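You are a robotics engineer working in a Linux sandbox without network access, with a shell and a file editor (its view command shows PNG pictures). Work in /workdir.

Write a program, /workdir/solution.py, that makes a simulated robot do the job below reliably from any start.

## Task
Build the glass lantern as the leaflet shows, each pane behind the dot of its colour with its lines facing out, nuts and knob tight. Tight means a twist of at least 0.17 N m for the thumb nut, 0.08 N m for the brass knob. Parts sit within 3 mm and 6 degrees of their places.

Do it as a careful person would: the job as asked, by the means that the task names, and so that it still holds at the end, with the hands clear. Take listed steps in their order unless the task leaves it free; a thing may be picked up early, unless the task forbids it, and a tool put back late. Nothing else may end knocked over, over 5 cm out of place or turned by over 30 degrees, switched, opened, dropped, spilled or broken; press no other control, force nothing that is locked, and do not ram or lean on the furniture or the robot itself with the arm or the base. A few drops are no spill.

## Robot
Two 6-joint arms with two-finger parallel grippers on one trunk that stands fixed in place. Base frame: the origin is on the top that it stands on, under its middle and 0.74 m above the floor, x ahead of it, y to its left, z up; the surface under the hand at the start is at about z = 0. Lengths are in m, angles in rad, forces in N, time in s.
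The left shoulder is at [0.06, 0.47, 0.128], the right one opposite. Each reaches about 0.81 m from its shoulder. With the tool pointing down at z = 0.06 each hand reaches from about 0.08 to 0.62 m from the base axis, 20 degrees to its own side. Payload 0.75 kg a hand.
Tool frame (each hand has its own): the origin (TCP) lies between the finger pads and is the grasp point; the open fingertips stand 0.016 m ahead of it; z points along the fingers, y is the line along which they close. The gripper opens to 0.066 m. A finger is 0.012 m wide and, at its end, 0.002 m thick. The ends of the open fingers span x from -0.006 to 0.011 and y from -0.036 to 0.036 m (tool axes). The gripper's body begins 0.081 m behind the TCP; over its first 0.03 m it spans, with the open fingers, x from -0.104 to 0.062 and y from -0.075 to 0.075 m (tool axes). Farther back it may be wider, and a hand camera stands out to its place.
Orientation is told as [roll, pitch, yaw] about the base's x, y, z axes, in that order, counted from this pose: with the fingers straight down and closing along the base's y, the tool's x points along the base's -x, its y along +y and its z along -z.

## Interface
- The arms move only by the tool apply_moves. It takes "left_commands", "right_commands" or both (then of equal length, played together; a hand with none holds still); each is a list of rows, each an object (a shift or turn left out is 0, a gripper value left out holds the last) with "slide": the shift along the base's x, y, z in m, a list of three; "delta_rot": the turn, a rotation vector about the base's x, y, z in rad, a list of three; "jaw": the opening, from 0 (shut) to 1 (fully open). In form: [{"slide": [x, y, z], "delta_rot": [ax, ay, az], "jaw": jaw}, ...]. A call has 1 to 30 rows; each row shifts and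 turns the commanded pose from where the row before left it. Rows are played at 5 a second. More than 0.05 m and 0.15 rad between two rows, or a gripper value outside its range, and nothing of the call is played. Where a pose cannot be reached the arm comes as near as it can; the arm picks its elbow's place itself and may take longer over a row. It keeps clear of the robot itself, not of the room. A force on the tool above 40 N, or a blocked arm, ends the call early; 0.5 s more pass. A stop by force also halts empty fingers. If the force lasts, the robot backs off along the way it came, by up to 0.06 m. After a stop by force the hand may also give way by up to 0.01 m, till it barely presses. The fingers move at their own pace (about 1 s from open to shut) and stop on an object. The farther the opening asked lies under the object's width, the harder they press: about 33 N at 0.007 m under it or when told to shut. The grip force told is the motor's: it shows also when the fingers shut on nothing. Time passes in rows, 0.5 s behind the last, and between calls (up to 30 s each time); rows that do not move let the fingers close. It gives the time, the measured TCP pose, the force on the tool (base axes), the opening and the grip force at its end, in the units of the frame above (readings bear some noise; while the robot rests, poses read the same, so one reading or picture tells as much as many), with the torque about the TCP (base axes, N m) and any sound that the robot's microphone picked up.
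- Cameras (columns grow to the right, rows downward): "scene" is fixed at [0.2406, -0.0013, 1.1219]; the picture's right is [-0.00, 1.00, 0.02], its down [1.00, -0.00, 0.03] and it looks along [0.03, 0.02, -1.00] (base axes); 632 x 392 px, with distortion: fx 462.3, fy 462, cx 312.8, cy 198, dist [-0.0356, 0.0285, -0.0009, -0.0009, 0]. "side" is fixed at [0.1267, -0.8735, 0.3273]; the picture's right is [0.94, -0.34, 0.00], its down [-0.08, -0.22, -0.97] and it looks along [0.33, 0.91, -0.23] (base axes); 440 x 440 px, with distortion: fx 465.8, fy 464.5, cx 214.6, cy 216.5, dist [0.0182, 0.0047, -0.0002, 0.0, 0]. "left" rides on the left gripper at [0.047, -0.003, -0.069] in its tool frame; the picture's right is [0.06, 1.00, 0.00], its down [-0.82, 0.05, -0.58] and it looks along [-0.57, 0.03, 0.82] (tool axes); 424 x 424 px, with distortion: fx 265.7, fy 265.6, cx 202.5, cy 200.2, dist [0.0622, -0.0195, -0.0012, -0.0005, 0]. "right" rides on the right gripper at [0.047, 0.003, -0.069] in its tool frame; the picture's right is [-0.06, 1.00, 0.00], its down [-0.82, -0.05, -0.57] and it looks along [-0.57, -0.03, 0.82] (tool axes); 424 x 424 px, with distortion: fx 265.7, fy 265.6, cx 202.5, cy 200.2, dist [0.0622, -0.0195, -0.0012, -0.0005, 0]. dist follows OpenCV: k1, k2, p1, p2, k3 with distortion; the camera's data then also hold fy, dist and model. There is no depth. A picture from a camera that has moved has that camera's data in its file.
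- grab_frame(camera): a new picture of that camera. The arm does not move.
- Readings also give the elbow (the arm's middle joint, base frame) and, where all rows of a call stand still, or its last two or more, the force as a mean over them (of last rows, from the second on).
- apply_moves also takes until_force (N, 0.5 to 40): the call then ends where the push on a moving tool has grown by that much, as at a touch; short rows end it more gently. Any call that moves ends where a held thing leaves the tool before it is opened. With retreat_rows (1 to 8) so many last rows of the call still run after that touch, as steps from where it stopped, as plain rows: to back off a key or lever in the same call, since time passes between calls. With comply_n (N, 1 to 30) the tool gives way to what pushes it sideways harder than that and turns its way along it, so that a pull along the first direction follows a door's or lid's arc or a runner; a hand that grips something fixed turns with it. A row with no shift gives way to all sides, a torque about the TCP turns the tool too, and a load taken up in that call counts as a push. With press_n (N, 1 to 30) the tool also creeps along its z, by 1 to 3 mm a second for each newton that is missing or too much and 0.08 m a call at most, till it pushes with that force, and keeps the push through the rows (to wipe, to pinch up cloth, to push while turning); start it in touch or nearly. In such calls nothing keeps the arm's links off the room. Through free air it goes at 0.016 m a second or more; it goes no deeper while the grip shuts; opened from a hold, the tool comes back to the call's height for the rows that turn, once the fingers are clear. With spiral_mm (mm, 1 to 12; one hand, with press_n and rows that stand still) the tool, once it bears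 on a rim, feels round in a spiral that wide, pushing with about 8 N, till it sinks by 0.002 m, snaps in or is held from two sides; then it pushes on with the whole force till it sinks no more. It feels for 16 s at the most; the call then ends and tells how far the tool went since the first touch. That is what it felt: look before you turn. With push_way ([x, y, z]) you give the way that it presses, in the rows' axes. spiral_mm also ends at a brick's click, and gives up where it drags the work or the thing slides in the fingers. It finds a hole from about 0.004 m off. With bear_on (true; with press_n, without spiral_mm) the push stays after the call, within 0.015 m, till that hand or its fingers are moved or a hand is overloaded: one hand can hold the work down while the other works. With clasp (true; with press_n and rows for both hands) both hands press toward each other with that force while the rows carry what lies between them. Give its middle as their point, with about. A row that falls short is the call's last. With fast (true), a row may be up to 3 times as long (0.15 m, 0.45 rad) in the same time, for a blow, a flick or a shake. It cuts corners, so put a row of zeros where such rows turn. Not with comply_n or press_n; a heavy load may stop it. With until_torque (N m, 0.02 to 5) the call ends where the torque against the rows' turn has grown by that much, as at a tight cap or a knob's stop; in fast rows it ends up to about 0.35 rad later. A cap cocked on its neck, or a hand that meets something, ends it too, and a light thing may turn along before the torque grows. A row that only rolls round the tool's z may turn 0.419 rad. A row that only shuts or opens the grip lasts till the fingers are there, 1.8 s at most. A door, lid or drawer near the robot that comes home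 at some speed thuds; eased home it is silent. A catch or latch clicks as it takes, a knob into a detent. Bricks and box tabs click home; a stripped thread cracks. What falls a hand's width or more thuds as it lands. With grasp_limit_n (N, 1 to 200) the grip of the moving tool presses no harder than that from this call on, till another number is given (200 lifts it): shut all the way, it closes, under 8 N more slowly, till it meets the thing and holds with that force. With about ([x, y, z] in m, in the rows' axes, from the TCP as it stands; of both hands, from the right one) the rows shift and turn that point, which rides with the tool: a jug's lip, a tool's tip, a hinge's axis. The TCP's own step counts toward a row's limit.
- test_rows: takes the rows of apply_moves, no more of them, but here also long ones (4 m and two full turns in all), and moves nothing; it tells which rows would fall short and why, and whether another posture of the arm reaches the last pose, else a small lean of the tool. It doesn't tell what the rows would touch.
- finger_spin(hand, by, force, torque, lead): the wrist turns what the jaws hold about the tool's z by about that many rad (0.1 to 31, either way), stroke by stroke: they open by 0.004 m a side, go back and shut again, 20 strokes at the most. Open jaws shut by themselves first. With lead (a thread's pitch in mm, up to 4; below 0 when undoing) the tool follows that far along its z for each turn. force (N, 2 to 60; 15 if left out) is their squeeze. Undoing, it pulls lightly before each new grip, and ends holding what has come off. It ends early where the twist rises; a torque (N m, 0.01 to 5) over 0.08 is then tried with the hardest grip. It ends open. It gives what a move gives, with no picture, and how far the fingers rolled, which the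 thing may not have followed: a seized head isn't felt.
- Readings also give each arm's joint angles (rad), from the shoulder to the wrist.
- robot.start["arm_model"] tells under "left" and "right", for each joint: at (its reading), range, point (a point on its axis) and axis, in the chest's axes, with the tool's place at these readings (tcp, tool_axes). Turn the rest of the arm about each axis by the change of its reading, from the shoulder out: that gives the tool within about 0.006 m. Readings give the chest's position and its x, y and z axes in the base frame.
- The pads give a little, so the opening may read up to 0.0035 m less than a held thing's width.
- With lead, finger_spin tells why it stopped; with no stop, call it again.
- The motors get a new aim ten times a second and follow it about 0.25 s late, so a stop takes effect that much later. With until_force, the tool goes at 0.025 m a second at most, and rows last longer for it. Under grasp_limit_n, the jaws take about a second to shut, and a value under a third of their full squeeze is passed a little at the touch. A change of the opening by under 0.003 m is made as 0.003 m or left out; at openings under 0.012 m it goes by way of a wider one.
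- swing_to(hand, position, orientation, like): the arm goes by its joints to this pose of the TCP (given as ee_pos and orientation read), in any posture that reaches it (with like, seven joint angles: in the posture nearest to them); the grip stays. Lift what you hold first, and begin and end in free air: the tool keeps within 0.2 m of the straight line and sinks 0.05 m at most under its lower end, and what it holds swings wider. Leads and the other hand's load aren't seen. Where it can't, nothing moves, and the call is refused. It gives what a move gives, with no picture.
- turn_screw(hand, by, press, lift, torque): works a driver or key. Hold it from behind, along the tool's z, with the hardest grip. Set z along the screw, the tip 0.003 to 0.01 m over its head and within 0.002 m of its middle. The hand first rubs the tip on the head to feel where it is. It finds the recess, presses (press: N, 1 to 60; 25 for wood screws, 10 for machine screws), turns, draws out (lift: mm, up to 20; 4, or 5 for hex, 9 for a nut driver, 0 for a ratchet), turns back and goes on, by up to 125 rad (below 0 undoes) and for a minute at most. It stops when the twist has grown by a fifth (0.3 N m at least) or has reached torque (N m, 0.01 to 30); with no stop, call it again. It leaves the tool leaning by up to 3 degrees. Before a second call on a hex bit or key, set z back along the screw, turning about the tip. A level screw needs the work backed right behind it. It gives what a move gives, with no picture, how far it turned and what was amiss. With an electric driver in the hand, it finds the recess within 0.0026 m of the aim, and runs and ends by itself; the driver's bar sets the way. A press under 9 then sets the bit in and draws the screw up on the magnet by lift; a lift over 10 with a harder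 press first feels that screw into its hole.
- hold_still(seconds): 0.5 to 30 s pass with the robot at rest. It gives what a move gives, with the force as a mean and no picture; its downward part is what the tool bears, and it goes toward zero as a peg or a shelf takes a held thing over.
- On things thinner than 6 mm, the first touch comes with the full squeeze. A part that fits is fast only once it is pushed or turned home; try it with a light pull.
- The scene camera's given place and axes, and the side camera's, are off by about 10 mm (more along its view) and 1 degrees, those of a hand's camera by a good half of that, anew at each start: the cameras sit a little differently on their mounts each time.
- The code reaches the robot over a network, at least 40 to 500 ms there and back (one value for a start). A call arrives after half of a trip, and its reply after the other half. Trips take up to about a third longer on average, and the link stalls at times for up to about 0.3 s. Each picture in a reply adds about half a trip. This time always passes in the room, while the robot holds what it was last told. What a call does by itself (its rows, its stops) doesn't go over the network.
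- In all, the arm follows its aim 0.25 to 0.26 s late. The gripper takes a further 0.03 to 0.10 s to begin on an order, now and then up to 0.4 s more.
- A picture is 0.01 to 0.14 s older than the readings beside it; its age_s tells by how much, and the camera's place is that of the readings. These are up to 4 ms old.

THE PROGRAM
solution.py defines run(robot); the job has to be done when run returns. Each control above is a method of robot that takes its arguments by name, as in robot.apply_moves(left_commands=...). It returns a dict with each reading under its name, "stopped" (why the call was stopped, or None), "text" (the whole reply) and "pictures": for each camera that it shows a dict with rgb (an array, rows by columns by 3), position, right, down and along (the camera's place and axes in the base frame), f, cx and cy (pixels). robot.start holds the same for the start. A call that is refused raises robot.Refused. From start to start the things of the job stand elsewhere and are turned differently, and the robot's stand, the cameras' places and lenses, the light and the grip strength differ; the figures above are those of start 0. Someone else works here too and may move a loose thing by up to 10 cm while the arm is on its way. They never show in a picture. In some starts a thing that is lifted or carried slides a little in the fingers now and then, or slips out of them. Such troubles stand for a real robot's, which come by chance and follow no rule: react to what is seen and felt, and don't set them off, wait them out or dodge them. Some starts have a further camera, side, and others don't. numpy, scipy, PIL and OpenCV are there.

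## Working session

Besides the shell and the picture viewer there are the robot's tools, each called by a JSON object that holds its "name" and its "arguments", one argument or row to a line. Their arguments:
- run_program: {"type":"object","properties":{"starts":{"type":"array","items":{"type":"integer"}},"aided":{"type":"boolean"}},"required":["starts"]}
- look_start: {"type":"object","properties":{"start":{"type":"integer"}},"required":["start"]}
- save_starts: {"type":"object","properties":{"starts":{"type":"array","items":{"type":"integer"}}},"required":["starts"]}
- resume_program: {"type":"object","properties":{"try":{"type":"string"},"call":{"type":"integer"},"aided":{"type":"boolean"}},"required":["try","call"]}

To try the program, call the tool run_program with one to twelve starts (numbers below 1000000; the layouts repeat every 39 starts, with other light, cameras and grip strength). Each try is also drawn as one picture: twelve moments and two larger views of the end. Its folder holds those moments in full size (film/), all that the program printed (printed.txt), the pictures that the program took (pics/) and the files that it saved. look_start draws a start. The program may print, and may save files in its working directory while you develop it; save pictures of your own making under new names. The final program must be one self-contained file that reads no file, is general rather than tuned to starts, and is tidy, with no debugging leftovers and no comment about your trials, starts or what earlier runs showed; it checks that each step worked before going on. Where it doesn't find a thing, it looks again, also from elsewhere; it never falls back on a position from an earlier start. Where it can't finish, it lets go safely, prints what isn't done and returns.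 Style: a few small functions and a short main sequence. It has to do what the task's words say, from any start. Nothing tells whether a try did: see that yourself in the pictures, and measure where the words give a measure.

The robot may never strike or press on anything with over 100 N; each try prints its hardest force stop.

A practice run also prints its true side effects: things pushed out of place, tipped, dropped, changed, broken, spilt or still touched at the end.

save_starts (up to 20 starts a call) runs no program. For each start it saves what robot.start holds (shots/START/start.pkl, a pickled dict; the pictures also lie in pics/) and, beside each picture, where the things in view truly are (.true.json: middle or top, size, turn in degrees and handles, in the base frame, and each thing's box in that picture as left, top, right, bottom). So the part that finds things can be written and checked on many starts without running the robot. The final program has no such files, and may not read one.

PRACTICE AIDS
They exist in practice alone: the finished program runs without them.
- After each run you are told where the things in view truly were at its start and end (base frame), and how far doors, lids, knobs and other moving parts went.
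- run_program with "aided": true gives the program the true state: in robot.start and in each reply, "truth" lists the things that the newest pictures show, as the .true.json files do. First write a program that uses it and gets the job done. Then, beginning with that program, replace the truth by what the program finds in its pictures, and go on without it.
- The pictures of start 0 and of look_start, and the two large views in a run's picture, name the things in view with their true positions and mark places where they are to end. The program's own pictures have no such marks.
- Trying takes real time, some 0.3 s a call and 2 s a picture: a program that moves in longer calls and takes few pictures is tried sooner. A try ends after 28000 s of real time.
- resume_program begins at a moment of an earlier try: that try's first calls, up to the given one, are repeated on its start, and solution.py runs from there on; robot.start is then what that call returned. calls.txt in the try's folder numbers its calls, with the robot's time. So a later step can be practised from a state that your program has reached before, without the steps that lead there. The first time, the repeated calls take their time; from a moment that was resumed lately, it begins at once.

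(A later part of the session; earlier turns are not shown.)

View /workdir/tmp/m1.png

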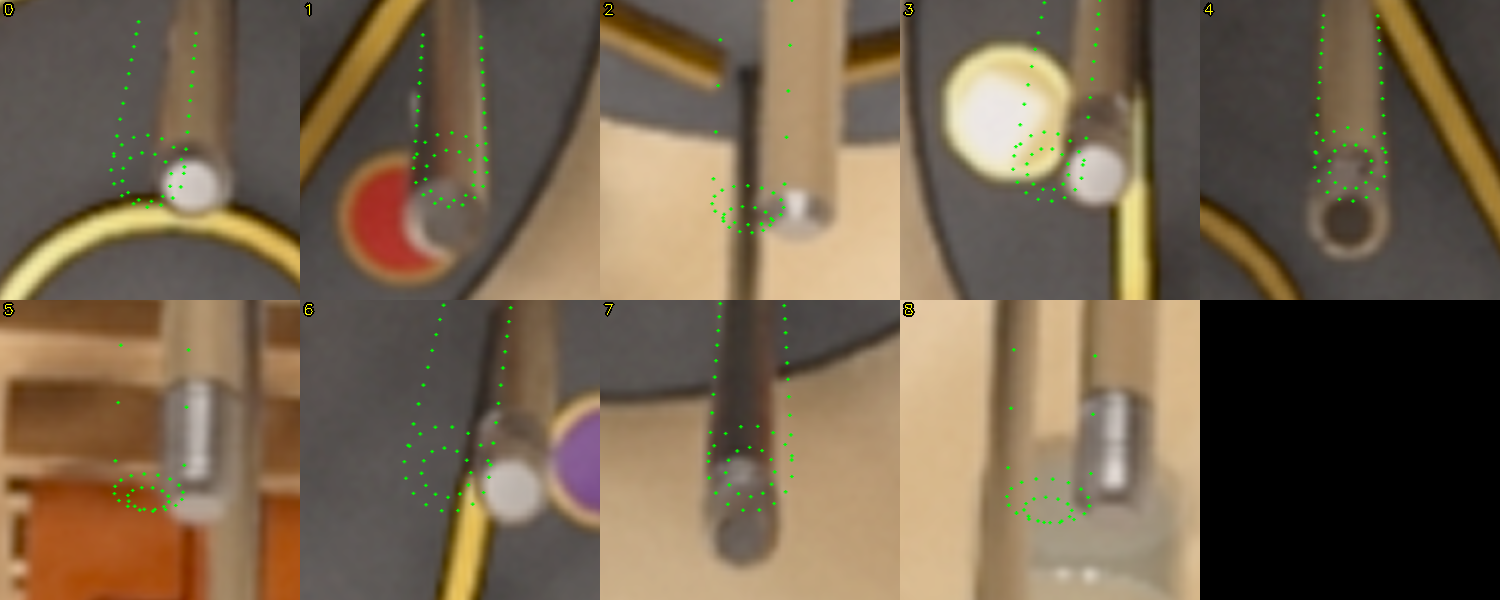

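```bash
cd /workdir && ls -la . src dev runs | head -120
```

```text
.:
total 88
drwxr-xr-x 10 agent agent  4096 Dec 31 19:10 .
drwxr-xr-x 22 root  root   4096 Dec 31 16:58 ..
drwxr-xr-x  2 agent agent  4096 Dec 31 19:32 __pycache__
-rwxr-xr-x  1 agent agent   181 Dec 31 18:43 build.sh
drwxr-xr-x  2 agent agent  4096 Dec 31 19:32 dev
drwxr-xr-x  2 agent agent  4096 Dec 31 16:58 pics
-rwxr-xr-x  1 agent agent    88 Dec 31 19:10 py
drwxr-xr-x 30 agent agent  4096 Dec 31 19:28 runs
drwxr-xr-x 41 agent agent  4096 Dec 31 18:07 shots
-rw-r--r--  1 agent agent 30345 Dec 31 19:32 solution.py
drwxr-xr-x  2 agent agent  4096 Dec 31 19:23 src
drwxr-xr-x  3 agent agent  4096 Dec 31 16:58 start0
drwxr-xr-x  2 agent agent  4096 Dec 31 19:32 tmp
-rw-r--r--  1 agent agent  2338 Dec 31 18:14 tools.py

dev:
total 148
drwxr-xr-x  2 agent agent 4096 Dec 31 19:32 .
drwxr-xr-x 10 agent agent 4096 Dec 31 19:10 ..
-rw-r--r--  1 agent agent 3885 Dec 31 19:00 bundle.py
-rw-r--r--  1 agent agent 1938 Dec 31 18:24 cal1.py
-rw-r--r--  1 agent agent 1848 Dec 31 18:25 cal2.py
-rw-r--r--  1 agent agent 2360 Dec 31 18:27 cal3.py
-rw-r--r--  1 agent agent 2208 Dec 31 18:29 cal4.py
-rw-r--r--  1 agent agent 2328 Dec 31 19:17 common.py
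-rw-r--r--  1 agent agent 5320 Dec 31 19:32 dims.py
-rw-r--r--  1 agent agent  392 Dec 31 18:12 e1.py
-rw-r--r--  1 agent agent  388 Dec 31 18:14 e2.py
-rw-r--r--  1 agent agent  535 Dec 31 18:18 e3.py
-rw-r--r--  1 agent agent 1466 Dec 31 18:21 e4.py
-rw-r--r--  1 agent agent 1272 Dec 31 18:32 e5.py
-rw-r--r--  1 agent agent 2507 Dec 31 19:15 fric.py
-rw-r--r--  1 agent agent 2017 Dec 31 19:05 hooks.py
-rw-r--r--  1 agent agent 2629 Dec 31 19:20 lab.py
-rw-r--r--  1 agent agent 1498 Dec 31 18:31 lag.py
-rw-r--r--  1 agent agent 3862 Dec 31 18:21 lib0.py
-rw-r--r--  1 agent agent  368 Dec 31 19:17 mk.py
-rw-r--r--  1 agent agent  658 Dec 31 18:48 q1.py
-rw-r--r--  1 agent agent  630 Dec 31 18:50 q2.py
-rw-r--r--  1 agent agent  732 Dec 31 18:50 q3.py
-rw-r--r--  1 agent agent 2023 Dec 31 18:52 q4.py
-rw-r--r--  1 agent agent  694 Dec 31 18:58 q5.py
-rw-r--r--  1 agent agent  605 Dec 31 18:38 top.py
-rw-r--r--  1 agent agent 5130 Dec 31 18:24 vis0.py
-rw-r--r--  1 agent agent 3392 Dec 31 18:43 x1.py
-rw-r--r--  1 agent agent 5447 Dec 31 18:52 x2.py
-rw-r--r--  1 agent agent 1644 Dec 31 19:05 x3.py
-rw-r--r--  1 agent agent 1034 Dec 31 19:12 x4.py
-rw-r--r--  1 agent agent  957 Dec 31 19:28 x5.py
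-rw-r--r--  1 agent agent 1225 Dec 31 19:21 x6.py
-rw-r--r--  1 agent agent 2295 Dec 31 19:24 xlib.py

runs:
total 120
drwxr-xr-x 30 agent agent 4096 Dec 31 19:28 .
drwxr-xr-x 10 agent agent 4096 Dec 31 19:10 ..
drwxr-xr-x  4 agent agent 4096 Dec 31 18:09 003_start0
drwxr-xr-x  4 agent agent 4096 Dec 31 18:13 004_start0
drwxr-xr-x  4 agent agent 4096 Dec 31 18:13 004_start1
drwxr-xr-x  4 agent agent 4096 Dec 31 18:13 004_start2
drwxr-xr-x  4 agent agent 4096 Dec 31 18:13 004_start3
drwxr-xr-x  4 agent agent 4096 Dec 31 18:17 005_start0
drwxr-xr-x  4 agent agent 4096 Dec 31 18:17 005_start5
drwxr-xr-x  4 agent agent 4096 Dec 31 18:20 006_start0
drwxr-xr-x  4 agent agent 4096 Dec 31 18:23 007_start0
drwxr-xr-x  4 agent agent 4096 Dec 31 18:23 007_start5
drwxr-xr-x  4 agent agent 4096 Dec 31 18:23 007_start6
drwxr-xr-x  4 agent agent 4096 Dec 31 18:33 008_start0
drwxr-xr-x  4 agent agent 4096 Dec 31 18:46 009_start0
drwxr-xr-x  4 agent agent 4096 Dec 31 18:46 009_start16
drwxr-xr-x  4 agent agent 4096 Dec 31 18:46 009_start25
drwxr-xr-x  4 agent agent 4096 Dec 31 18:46 009_start6
drwxr-xr-x  4 agent agent 4096 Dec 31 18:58 010_start0
drwxr-xr-x  4 agent agent 4096 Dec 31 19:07 011_start20
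drwxr-xr-x  4 agent agent 4096 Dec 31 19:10 012_start0
drwxr-xr-x  4 agent agent 4096 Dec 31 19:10 012_start20
drwxr-xr-x  4 agent agent 4096 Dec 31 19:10 012_start41
drwxr-xr-x  4 agent agent 4096 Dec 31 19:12 013_start20
drwxr-xr-x  4 agent agent 4096 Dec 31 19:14 014_start20
drwxr-xr-x  4 agent agent 4096 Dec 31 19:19 015_start7
drwxr-xr-x  4 agent agent 4096 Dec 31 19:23 016_start42
drwxr-xr-x  4 agent agent 4096 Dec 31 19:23 016_start7
drwxr-xr-x  4 agent agent 4096 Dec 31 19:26 017_start7
drwxr-xr-x  4 agent agent 4096 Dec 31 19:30 018_start7

src:
total 44
drwxr-xr-x  2 agent agent 4096 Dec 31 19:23 .
drwxr-xr-x 10 agent agent 4096 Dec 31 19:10 ..
-rw-r--r--  1 agent agent 4438 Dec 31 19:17 a_geometry.py
-rw-r--r--  1 agent agent 7024 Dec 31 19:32 b_arm.py
-rw-r--r--  1 agent agent 6725 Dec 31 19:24 c_vision.py
-rw-r--r--  1 agent agent 5001 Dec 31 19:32 d_shapes.py
-rw-r--r--  1 agent agent 2812 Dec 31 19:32 e_calibrate.py
```

```bash
cd /workdir && cat src/a_geometry.py src/b_arm.py
```

```text
"""Builds the glass lantern with two arms, guided by 3-D outline models fitted to the pictures.

Poses are 4 x 4 matrices in the base frame. A part's own origin is the middle of its underside.
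"""
import copy
import itertools

import cv2
import numpy as np
from numpy.linalg import inv, norm
from scipy.optimize import least_squares
from scipy.spatial import ConvexHull
from scipy.spatial.transform import Rotation

X, Y, Z = np.eye(3)
DOWN = np.diag([-1.0, 1.0, -1.0])
SIXTH = np.pi / 3


class Trouble(Exception):
    """A step did not work out."""


# ---------------------------------------------------------------- geometry

def rot(vector):
    return cv2.Rodrigues(np.array(vector, float))[0]


def pose(position=(0, 0, 0), axes=np.eye(3)):
    T = np.eye(4)
    T[:3, :3], T[:3, 3] = axes, position
    return T


def motion(six):
    return pose(six[:3], rot(six[3:]))


def six_of(T):
    return np.r_[T[:3, 3], Rotation.from_matrix(T[:3, :3]).as_rotvec()]


def upright(position, yaw=0.0):
    return pose(position, rot(Z * yaw))


def lifted(T, height):
    return pose(Z * height) @ T


def turned_about(T, pivot, vector):
    return pose(pivot, rot(vector)) @ pose(-pivot) @ T


def carry(T, points):
    return points @ T[:3, :3].T + T[:3, 3]


def heading(angle):
    return np.stack([np.cos(angle), np.sin(angle), np.zeros_like(angle)], -1)


def bearing(vector):
    return np.arctan2(vector[1], vector[0])


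def wrap(angle, period=2 * np.pi):
    return (angle + period / 2) % period - period / 2


def apart(A, B):
    """Level distance between the origins of two poses."""
    return norm(A[:2, 3] - B[:2, 3])


def tool_axes(azimuth, lean=np.zeros(3)):
    """Fingers down and the camera facing the azimuth, then tipped by the level rotation vector lean."""
    return rot(lean) @ rot(Z * azimuth) @ DOWN


def tipping(towards, angle):
    """The lean that points the fingers by an angle towards an azimuth."""
    return angle * heading(towards - np.pi / 2)


def lean_of(T):
    axis = np.cross(-Z, T[:3, 2])
    return axis * np.arctan2(norm(axis), -T[2, 2]) / max(norm(axis), 1e-12)


class Solid:
    """A convex body, kept as its bounding planes and as points along its edges."""

    def __init__(self, corners):
        corners = np.array(corners, float)
        hull = ConvexHull(corners)
        self.planes = hull.equations[np.unique(hull.equations.round(6), axis=0, return_index=True)[1]]
        touches = np.abs(corners @ self.planes[:, :3].T + self.planes[:, 3]) < 1e-6
        points = np.vstack([np.linspace(corners[i], corners[j], 2 + int(norm(corners[i] - corners[j]) / 0.01))
                            for i, j in itertools.combinations(hull.vertices, 2)
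                            if (touches[i] & touches[j]).sum() > 1])
        self.points = points[np.unique((points / 0.006).round(), axis=0, return_index=True)[1]]
        self.middle = corners.mean(0)
        self.radius = norm(corners - self.middle, axis=1).max()

    def at(self, T):
        moved = copy.copy(self)
        moved.planes, moved.points, moved.middle = self.planes @ inv(T), carry(T, self.points), carry(T, self.middle)
        return moved

    def distance(self, points):
        return (points @ self.planes[:, :3].T + self.planes[:, 3]).max(-1)

    def hides(self, points, eye, margin):
        """Which of the points lie behind the body, grown by the margin, as seen from the eye."""
        outside = points @ self.planes[:, :3].T + self.planes[:, 3] - margin
        rate = (eye - points) @ self.planes[:, :3].T
        crossing = -outside / np.where(rate == 0, 1e-12, rate)
        return np.where(rate < 0, crossing, 0).max(1).clip(0) < np.where(rate < 0, 1, crossing).min(1).clip(None, 1)


def box(xs, ys, zs):
    return Solid(list(itertools.product(xs, ys, zs)))


def lathe(profile, at=np.zeros(3), sides=12):
    """A convex body of revolution from (radius, height) pairs."""
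    around = heading(np.arange(sides) * 2 * np.pi / sides)
    return Solid(np.vstack([at + r * around + z * Z for r, z in profile]))


def gap(bodies, obstacles, enough=0.03):
    """The least distance between two lists of solids, as far as it is less than enough."""
    for a, b in itertools.product(bodies, obstacles):
        if b.distance(a.middle) - a.radius < enough and a.distance(b.middle) - b.radius < enough:
            enough = min(enough, a.distance(b.points).min(), b.distance(a.points).min())
    return enough


# ---------------------------------------------------------------- the arms

JOINT_LOW = np.array([-3.0, -1.5, 0.2, -2.8, 0.3, -2.95])
JOINT_HIGH = np.array([3.0, 1.36, 2.8, 2.8, 2.12, 2.95])
WRIST_REACH = 0.595
OPEN = 0.066
FINGER = Solid([(x * half, y, z) for half, ys, z in [(0.0065, (0, 0.002), 0.016), (0.03, (0.002, 0.025), -0.048),
                                                     (0.022, (0.002, 0.028), -0.081)] for x in (-1, 1) for y in ys])
HAND = [box((-0.033, 0.033), (-0.078, 0.078), (-0.112, -0.081)),
        box((-0.045, 0.045), (-0.05, 0.05), (-0.24, -0.112)),
        box((0.03, 0.063), (-0.013, 0.013), (-0.11, -0.066)),
        box((-0.105, -0.03), (-0.025, 0.025), (-0.15, -0.09))]


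def fingers(T, opening):
    return [FINGER.at(T @ pose(side * opening / 2 * Y, np.diag([side, side, 1]))) for side in (1, -1)]


def hand(T, opening):
    return fingers(T, opening) + [solid.at(T) for solid in HAND]


def friction(q):
    """The middle and the half width of the band within which a joint does not follow its command."""
    forearm = np.sin(q[1] + q[2])
    load = np.sin(q[1]) + forearm
    return (np.array([0, -15.3 * load, -5.8 * forearm, 0, 0, 0]) / 1000,
            np.array([2.2, 8.1 + 7.1 * load, 9.5, 2.5, 4.5, 2]) / 1000)


def rows_between(A, B):
    slide, turn = B[:3, 3] - A[:3, 3], six_of(B @ inv(A))[3:]
    count = 1 + int(max(norm(slide) / 0.048, norm(turn) / 0.145))
    return [{"slide": list(slide / count), "delta_rot": list(turn / count)} for _ in range(count)]


class Arm:
    """One arm, moved in true poses: its joint offsets and its friction are made up for here."""

    def __init__(self, robot, side):
        self.robot, self.side = robot, side
        model = robot.start["arm_model"][side]
        chain = np.vstack([np.array(model["point"])[[1, 3, 5]], model["tcp"]])
        self.shoulder = chain[0] + robot.start["chest position"]
        self.links = norm(np.diff(chain, axis=0), axis=1)
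        self.offsets, self.shift = np.zeros(6), np.zeros(3)
        self.sightings = []
        self.held = None
        self.grip = None
        self.read(robot.start)
        self.bracket = inv(self.tcp) @ camera_pose(robot.start["pictures"][side])
        self.mount = self.bracket
        self.aim, self.bias = self.q + friction(self.q)[0], np.zeros(6)

    def forward(self, q):
        T = pose(self.shoulder, rot(Z * q[0]) @ rot(Y * q[1])) @ pose(Z * self.links[0], rot(Y * q[2]))
        return T @ pose(Z * self.links[1], rot(Z * q[3]) @ rot(Y * q[4])) @ pose(Z * self.links[2], rot(Z * q[5]))

    def wrist(self, T):
        return T[:3, 3] - self.links[2] * T[:3, 2] - self.shoulder

    def joints(self, T):
        wrist, (upper, fore, _) = self.wrist(T), self.links
        elbow = np.arccos(np.clip((wrist @ wrist - upper ** 2 - fore ** 2) / (2 * upper * fore), -1, 1))
        pitch = np.arctan2(norm(wrist[:2]), wrist[2]) - np.arctan2(fore * np.sin(elbow), upper + fore * np.cos(elbow))
        M = (rot(Z * bearing(wrist)) @ rot(Y * (pitch + elbow))).T @ T[:3, :3]
        return np.array([bearing(wrist), pitch, elbow, np.arctan2(M[1, 2], M[0, 2]),
                         np.arccos(np.clip(M[2, 2], -1, 1)), np.arctan2(M[2, 1], -M[2, 0])])

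    def reaches(self, T):
        q = self.joints(T) - self.offsets
        return norm(self.wrist(T)) < WRIST_REACH + 0.001 and (JOINT_LOW < q).all() and (q < JOINT_HIGH).all()

    def within_reach(self, T, pivot=None):
        """The pose, tipped about the pivot just as far as the arm needs to get there."""
        pivot = T[:3, 3] if pivot is None else pivot
        for _ in range(40):
            wrist = self.wrist(T)
            excess = norm(wrist) - WRIST_REACH
            if excess < 1e-4:
                break
            gain = np.cross(wrist / norm(wrist), wrist + self.shoulder - pivot) * [1, 1, 0]
            T = turned_about(T, pivot, gain / norm(gain) * min(0.05, excess / norm(gain)))
        return T

    def radial(self, position):
        return bearing(position - self.shoulder)

    @property
    def tcp(self):
        return self.forward(self.q + self.offsets)

    def read(self, reply):
        axes = Rotation.from_euler("xyz", reply[self.side + "_orientation"]).as_matrix() @ DOWN
        self.reading = pose(reply[self.side + "_ee_pos"], axes)
        self.q = self.joints(pose(self.shift) @ self.reading)
        self.opening = reply[self.side + "_gripper_width"]
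        self.reply = reply
        self.carry_along()

    def carry_along(self):
        if self.held:
            self.held.pose = self.tcp @ self.grip

    def attitude(self, T):
        """A pose as position, lean and an azimuth that counts whole turns the way the wrist joint does."""
        lean, q = lean_of(T), self.joints(T)
        azimuth = bearing((rot(-lean) @ T[:3, :3] @ DOWN)[:, 0])
        return np.r_[T[:3, 3], lean, q[0] - q[5] + wrap(azimuth - q[0] + q[5])]

    def line(self, A, B, stride=0.035):
        """Evenly spaced poses from A (left out) to B."""
        a, b = self.attitude(A), self.attitude(B)
        count = 1 + int(max(norm((b - a)[:3]) / stride, norm((b - a)[3:]) / 0.12))
        return [self.within_reach(pose(s[:3], tool_axes(s[6], s[3:6]))) for s in np.linspace(a, b, count + 1)[1:]]

    def command(self, rows, **options):
        self.read(self.robot.apply_moves(**{self.side + "_commands": rows}, **options))
        if self.reply["stopped"]:
            self.aim = self.q
        return not self.reply["stopped"]

    def follow(self, path, opening=None, learn=0.3, **options):
        """Plays the poses, and learns this share of what the arm is left off the last one."""
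        rows, q = [], self.q
        for T in path:
            goal = self.joints(T) - self.offsets
            sag, band = friction(goal)
            aim = goal + sag + np.clip(20 * (goal - q), -band, band) + self.bias
            rows += rows_between(self.forward(self.aim), self.forward(aim))
            q, self.aim = (q + goal) / 2, aim
        rows += rows_between(pose(), pose())
        if opening is not None:
            rows[0]["jaw"] = opening / OPEN
        if not all(self.command(rows[first:first + 30], **options) for first in range(0, len(rows), 30)):
            return False
        self.bias = self.bias + learn * (goal - self.q)
        return True

    def go(self, *goals, stride=0.035, **options):
        """Moves in straight lines through the goals, easing into the last."""
        path = [self.tcp]
        for goal in goals:
            path += self.line(path[-1], goal, stride)
        a, b = self.attitude(path[-2]), self.attitude(path[-1])
        if norm(a - b) > 0.008:
            path[-1:-1] = [pose(s[:3], tool_axes(s[6], s[3:6])) for s in (b + 0.4 * (a - b), b + 0.1 * (a - b))]
        if not self.follow(path[1:], **options):
            raise Trouble(self.reply["stopped"])

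    def jaws(self, opening, force=None):
        limit = {} if force is None else {"grasp_limit_n": force}
        self.command([{"jaw": opening / OPEN}], **limit)
```

```bash
cd /workdir && cat src/c_vision.py src/d_shapes.py src/e_calibrate.py
```

```text
# ---------------------------------------------------------------- pictures

def camera_pose(picture):
    axes = np.array([picture["right"], picture["down"], picture["along"]]).T
    return pose(picture["position"], Rotation.from_matrix(axes).as_matrix())


def sample(image, uv):
    uv = uv.astype(np.float32)
    return cv2.remap(image, uv[..., 0], uv[..., 1], cv2.INTER_CUBIC, borderMode=cv2.BORDER_REPLICATE)


class View:
    """A picture with its lens, its camera's pose and the bodies that may hide what is behind them."""

    def __init__(self, picture):
        self.image = picture["rgb"].astype(np.float32)
        self.focal = np.array([picture["f"], picture.get("fy", picture["f"])])
        self.centre = np.array([picture["cx"], picture["cy"]])
        self.distortion = np.array(picture.get("dist", np.zeros(5)), float)
        self.pose = camera_pose(picture)
        self.blinds = []

    def project(self, points):
        p = carry(inv(self.pose), points)
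        x, y = np.moveaxis(p[..., :2] / np.maximum(p[..., 2:], 1e-3), -1, 0).clip(-3, 3)
        k1, k2, p1, p2, k3 = self.distortion
        r = np.minimum(x * x + y * y, 2)
        bulge = 1 + r * (k1 + r * (k2 + r * k3))
        return self.centre + self.focal * np.stack([x * bulge + 2 * p1 * x * y + p2 * (r + 2 * x * x),
                                                    y * bulge + 2 * p2 * x * y + p1 * (r + 2 * y * y)], -1)

    def rays(self, uv):
        flat = cv2.undistortPoints(((uv - self.centre) / self.focal).reshape(-1, 1, 2), np.eye(3), self.distortion)
        return np.c_[flat.reshape(-1, 2), np.ones(len(flat))] @ self.pose[:3, :3].T

    def frames(self, uv):
        return ((uv > 3) & (uv < np.array(self.image.shape[1::-1]) - 4)).all(-1)

    def shows(self, points, others=()):
        seen = self.frames(self.project(points))
        for solid in self.blinds + list(others):
            seen[seen] = ~solid.hides(points[seen], self.pose[:3, 3], 0.0015 if solid in self.blinds else 0.0005)
        return seen


# An outline is an array with a row for each point on an edge: the point, the edge's direction, a direction
# across it, and whether the picture gets brighter (1) or darker (-1) that way, or may do either (0).

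def circle(radius, height, count, change=0, at=np.zeros(3)):
    angles = (np.arange(count) + 0.5) * 2 * np.pi / count
    out = heading(angles)
    return np.c_[at + radius * out + height * Z, heading(angles + np.pi / 2), out, np.full(count, change)]


def segment(a, b, across, count, change=0):
    a, b = np.array(a, float), np.array(b, float)
    share = (np.arange(count)[:, None] + 0.5) / count
    return np.c_[a + share * (b - a), np.tile(np.r_[(b - a) / norm(b - a), across, change], (count, 1))]


def flanks(profile, eye, count, change=0, at=np.zeros(3)):
    """The silhouette of a body of revolution."""
    lines, eye = [np.zeros((0, 10))], eye - at
    for (r0, z0), (r1, z1) in zip(profile, profile[1:]):
        cosine = (r0 + (r1 - r0) * (eye[2] - z0) / (z1 - z0 + 1e-9)) / (norm(eye[:2]) + 1e-9)
        for side in (1, -1) if abs(cosine) < 1 else ():
            out = heading(bearing(eye) + side * np.arccos(cosine))
            lines.append(segment(at + r0 * out + z0 * Z, at + r1 * out + z1 * Z, out, count, change))
    return np.vstack(lines)


def outline_in(view, shape, T, others=()):
    """What a view shows of a shape's outline at a pose: points, pixels, normals and brightness changes."""
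    eye = carry(inv(T), view.pose[:3, 3])
    outline = shape.outline(eye)
    for solid in () if shape.clear else shape.solids:
        outline = outline[~solid.hides(outline[:, :3], eye, -0.0002)]
    outline = outline[view.shows(carry(T, outline[:, :3]), others)]
    points = carry(T, outline[:, :3])
    uv = view.project(points)
    along, across = (view.project(points + 1e-4 * outline[:, i:i + 3] @ T[:3, :3].T) - uv for i in (3, 6))
    normal = along[:, ::-1] * [1, -1] / (norm(along, axis=1, keepdims=True) + 1e-12)
    return points, uv, normal * np.where((normal * across).sum(1) < 0, -1, 1)[:, None], outline[:, 9]


def nearest_edges(view, uv, normal, change, span):
    """For each pixel, how far along its normal the likeliest edge lies, and how clear that edge is."""
    steps = np.arange(-span - 1, span + 1.01, 0.5)
    line = uv[:, None] + steps[:, None] * normal[:, None]
    profile = sum(sample(view.image, line + side * normal[:, None, ::-1] * [1, -1]) for side in (-1, 0, 1)) / 3
    slope = profile[:, 2:] - profile[:, :-2]
    strength = norm(slope, axis=2) * (change[:, None] * slope.sum(2) >= 0)
    strength *= 100 / (profile[:, 1:-1].max(2).clip(0) + 40)
    before, peak, after, steps = strength[:, :-2], strength[:, 1:-1], strength[:, 2:], steps[2:-2]
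    score = np.minimum(peak, 25) * ((peak >= before) & (peak > after)) * np.exp(-(steps / span) ** 2)
    best = np.arange(len(uv)), score.argmax(1)
    bend = np.minimum(before[best] - 2 * peak[best] + after[best], -1e-6)
    clarity = np.clip((peak[best] - 3) / 12, 0, 1) * (score[best] > 0)
    return (steps[best[1]] + 0.25 * (before[best] - after[best]) / bend) * (clarity > 0), clarity


def fit(views, shape, T, freedom, frame=None, spans=(8, 5, 3, 2, 2), others=()):
    """Shifts and turns a pose till the shape's outline lies on the edges in the views.

    The freedom is the expected error along and about the frame's axes. Gives the new pose, the share of the
    outline that found an edge, and the information matrix."""
    frame = T if frame is None else frame
    local, prior, x = inv(frame) @ T, np.diag(1 / np.array(freedom) ** 2), np.zeros(6)
    for span in spans:
        moved, rows = frame @ motion(x), []
        for view in views:
            points, uv, normal, change = outline_in(view, shape, moved @ local, others)
            if len(points):
                pull = np.stack([((view.project(points + 1e-5 * axis) - uv) * normal).sum(1) / 1e-5
                                 for axis in moved[:3, :3].T], 1)
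                rows.append(np.c_[pull, np.cross(carry(inv(moved), points), pull),
                                  np.stack(nearest_edges(view, uv, normal, change, span), 1)])
        if sum(map(len, rows)) < 10:
            return T, 0.0, prior
        rows = np.vstack(rows)
        J, offset, clarity, dx = rows[:, :6], rows[:, 6], rows[:, 7], np.zeros(6)
        for _ in range(4):
            weight = 2 * clarity / (1 + (3 * (offset - J @ dx) / span) ** 2) ** 2
            information = J.T @ (J * weight[:, None]) + prior
            dx = np.linalg.solve(information, J.T @ (weight * offset) - prior @ x)
        x += dx
    return frame @ motion(x) @ local, np.mean((np.abs(offset - J @ dx) < 1) * np.sqrt(clarity)), information


# ---------------------------------------------------------------- the parts

COLOURS = ["red", "orange", "yellow", "green", "blue", "purple"]
BASE_RADIUS, BASE_TOP, RAIL_TOP = 0.0954, 0.02, 0.0246
POST_HEIGHT, PANE_HEIGHT, RING_HEIGHT = 0.106, 0.1, 0.008
ROD_CIRCLE = 0.072
PANE_CIRCLE = ROD_CIRCLE * np.cos(SIXTH / 2)
RODS = [ROD_CIRCLE * heading((k + 0.5) * SIXTH) for k in range(6)]
ROD_TOPS = [0.131, 0.143] * 3


class Shape:
    def __init__(self, outline, *solids, clear=False):
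        self.outline, self.solids, self.clear = outline, solids, clear


def base_outline(eye):
    rim = circle(BASE_RADIUS, BASE_TOP - 0.0033, 90, 1)
    rim[(rim[:, 6:9] * (eye - rim[:, :3])).sum(1) > 0, 2] = 0.0017
    lines = [rim]
    for k in range(6):
        out, along = heading(k * SIXTH), heading(k * SIXTH + np.pi / 2)
        lines.append(circle(0.0096, BASE_TOP + 0.0003, 14, -1, 0.08 * out))
        for side in (1, -1):
            middle = (PANE_CIRCLE + side * 0.002) * out + RAIL_TOP * Z
            lines.append(segment(middle - 0.026 * along, middle + 0.026 * along, side * out, 8, -1))
    return np.vstack(lines)


def post_outline(eye):
    """The grooves open a sixth of a turn to either side of the post's x axis."""
    skin = np.vstack([circle(0.012, POST_HEIGHT, 40), circle(0.012, 0, 24),
                      flanks([(0.012, 0), (0.012, POST_HEIGHT)], eye, 20)])
    lines, top = [circle(0.0034, POST_HEIGHT, 14, 1)], POST_HEIGHT * Z
    for angle in (SIXTH, -SIXTH):
        out, along = heading(angle), heading(angle + np.pi / 2)
        skin = skin[skin[:, 6:9] @ out < 0.95]
        lines.append(segment(0.006 * out - 0.003 * along + top, 0.006 * out + 0.003 * along + top, out, 6))
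        for wall in (0.0035 * along, -0.0035 * along):
            lines.append(segment(0.0067 * out + wall + top, 0.011 * out + wall + top, -wall / norm(wall), 6))
            lines.append(segment(0.0115 * out + wall, 0.0115 * out + wall + top, -wall / norm(wall), 6))
    return np.vstack(lines + [skin])


def pane_outline(eye):
    """The lined face looks along the pane's y axis."""
    lines, top = [], PANE_HEIGHT * Z
    for side in (1, -1):
        face, end = side * 0.003 * Y, side * 0.029 * X
        for level in (0 * Z, top):
            lines.append(segment(level + face - 0.028 * X, level + face + 0.028 * X, side * Y, 16))
            lines.append(segment(level + end - 0.002 * Y, level + end + 0.002 * Y, side * X, 4))
        lines += [segment(end + edge, end + edge + top, side * X, 12) for edge in (face, -face)]
    return np.vstack(lines)


def ring_outline(eye):
    lines = [circle(0.088, RING_HEIGHT, 72), circle(0.088, 0, 48), circle(0.0267, RING_HEIGHT, 32)]
    return np.vstack(lines + [circle(0.0036, RING_HEIGHT, 10, 1, rod) for rod in RODS])


def cup_outline(eye):
    foot = circle(0.0242, 0, 36)
    return np.vstack([foot[foot[:, 6:9] @ eye > 0.025], circle(0.025, 0.032, 36), circle(0.0219, 0.032, 36),
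                      circle(0.022, 0.0055, 36), flanks([(0.0242, 0), (0.025, 0.032)], eye, 8)])


def turned_shape(profiles, circles):
    """A shape from convex (radius, height) profiles and its sharp rims as (radius, height)."""
    rims = [circle(r, z, 12 + int(r * 900)) for r, z in circles]
    return Shape(lambda eye: np.vstack(rims + [flanks(profile, eye, 8) for profile in profiles]),
                 *[lathe(profile, sides=16) for profile in profiles])


SHAPES = {
    "base": Shape(base_outline, lathe([(BASE_RADIUS, 0), (BASE_RADIUS, BASE_TOP - 0.0033)], sides=24),
                  *[lathe([(0.003, BASE_TOP), (0.003, top)], rod, 6) for rod, top in zip(RODS, ROD_TOPS)]),
    "cup": Shape(cup_outline, lathe([(0.0242, 0), (0.025, 0.032)], sides=16), clear=True),
    "candle": turned_shape([[(0.02, 0), (0.02, 0.0485)]], [(0.02, 0), (0.02, 0.0485)]),
    "post": Shape(post_outline, lathe([(0.012, 0), (0.012, POST_HEIGHT)])),
    "pane": Shape(pane_outline, box((-0.029, 0.029), (-0.003, 0.003), (0, PANE_HEIGHT))),
    "ring": Shape(ring_outline, lathe([(0.088, 0), (0.088, RING_HEIGHT)], sides=36)),
    "nut": turned_shape([[(0.0125, 0), (0.0125, 0.012)]], [(0.0125, 0), (0.0125, 0.012), (0.003, 0.012)]),
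    "cap": turned_shape([[(0.034, 0.006), (0.034, 0.0075)], [(0.0213, 0), (0.0213, 0.0267)],
                         [(0.026, 0.0267), (0.003, 0.0376)], [(0.003, 0.0376), (0.003, 0.0445)]],
                        [(0.034, 0.0075), (0.026, 0.0267)]),
    "knob": turned_shape([[(0.0085, 0), (0.0085, 0.0105)], [(0.0125, 0.0105), (0.0125, 0.023), (0.001, 0.0295)]],
                         [(0.0085, 0), (0.0125, 0.0105), (0.0125, 0.023)]),
}


class Part:
    def __init__(self, kind, T, colour=None):
        self.kind, self.pose, self.colour = kind, T, colour

    @property
    def shape(self):
        return SHAPES[self.kind]

    @property
    def solids(self):
        return [solid.at(self.pose) for solid in self.shape.solids]


def solids_of(parts):
    return [solid for part in parts for solid in part.solids]


# ---------------------------------------------------------------- looking and calibrating

def hand_view(arm, picture):
    """The view of a hand's camera, at its true pose."""
    view = View(picture)
    view.told, view.reading = view.pose, arm.reading
    arm.q = arm.joints(view.told @ inv(arm.bracket))
    arm.carry_along()
    view.pose = arm.tcp @ arm.mount
    view.blinds = fingers(arm.tcp, arm.opening)
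    return view


def snap(arm):
    return hand_view(arm, arm.robot.grab_frame(camera=arm.side)["pictures"][arm.side])


def viewpoint(arm, target, azimuth, lean, distance):
    """A tool pose whose camera has the target in the clear part of its picture."""
    axes = tool_axes(azimuth, lean)
    eye = target - distance * axes @ [-np.sin(0.35), 0, np.cos(0.35)]
    return arm.within_reach(pose(eye - axes @ arm.mount[:3, 3], axes), target)


def match_readings(arm):
    """Finds the camera's bracket and the steady shift between the readings and the places told with pictures."""
    views = [view for view, _, _ in arm.sightings]
    terms = np.vstack([np.c_[view.reading[:3, :3], np.eye(3)] for view in views] + [0.1 * np.eye(6)[3:]])
    sums = np.concatenate([(view.told - view.reading)[:3, 3] for view in views] + [np.zeros(3)])
    place, arm.shift = np.linalg.lstsq(terms, sums, rcond=None)[0].reshape(2, 3)
    axes = Rotation.from_matrix([(inv(view.reading) @ view.told)[:3, :3] for view in views]).mean()
    arm.bracket = pose(place, axes.as_matrix())


def calibrate(arms, base):
    """Solves for the joint offsets, the cameras' mounts and the base's pose from all sightings of the base."""
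    start = upright(base.pose[:3, 3] * [1, 1, 0], bearing(base.pose[:3, 0]))
    spread = np.r_[0.05, 0.05, 0.2, np.tile([0.03] * 6 + [0.005] * 3 + [0.01] * 3, len(arms))]
    sightings = [[(arm.joints(view.told @ inv(arm.bracket)), seen, weight) for view, seen, weight in arm.sightings]
                 for arm in arms]

    def unpack(x):
        return start @ upright([x[0], x[1], 0], x[2]), x[3:].reshape(-1, 2, 6)

    def misfit(x):
        T, errors = unpack(x)
        return np.concatenate([x / spread] + [
            weight @ six_of(inv(arm.forward(q + offsets) @ arm.bracket @ motion(shift) @ seen) @ T)
            for arm, (offsets, shift), own in zip(arms, errors, sightings) for q, seen, weight in own])

    base.pose, errors = unpack(least_squares(misfit, 0 * spread, x_scale=spread, loss="soft_l1", f_scale=2).x)
    for arm, (offsets, shift) in zip(arms, errors):
        arm.offsets, arm.mount = offsets, arm.bracket @ motion(shift)


def record_sighting(arm, view, T, information):
    floor = np.diag([2e-4] * 3 + [5e-4] * 3) ** 2
    arm.sightings.append((view, inv(view.pose) @ T, np.linalg.cholesky(inv(inv(information) + floor)).T))
    match_readings(arm)
```

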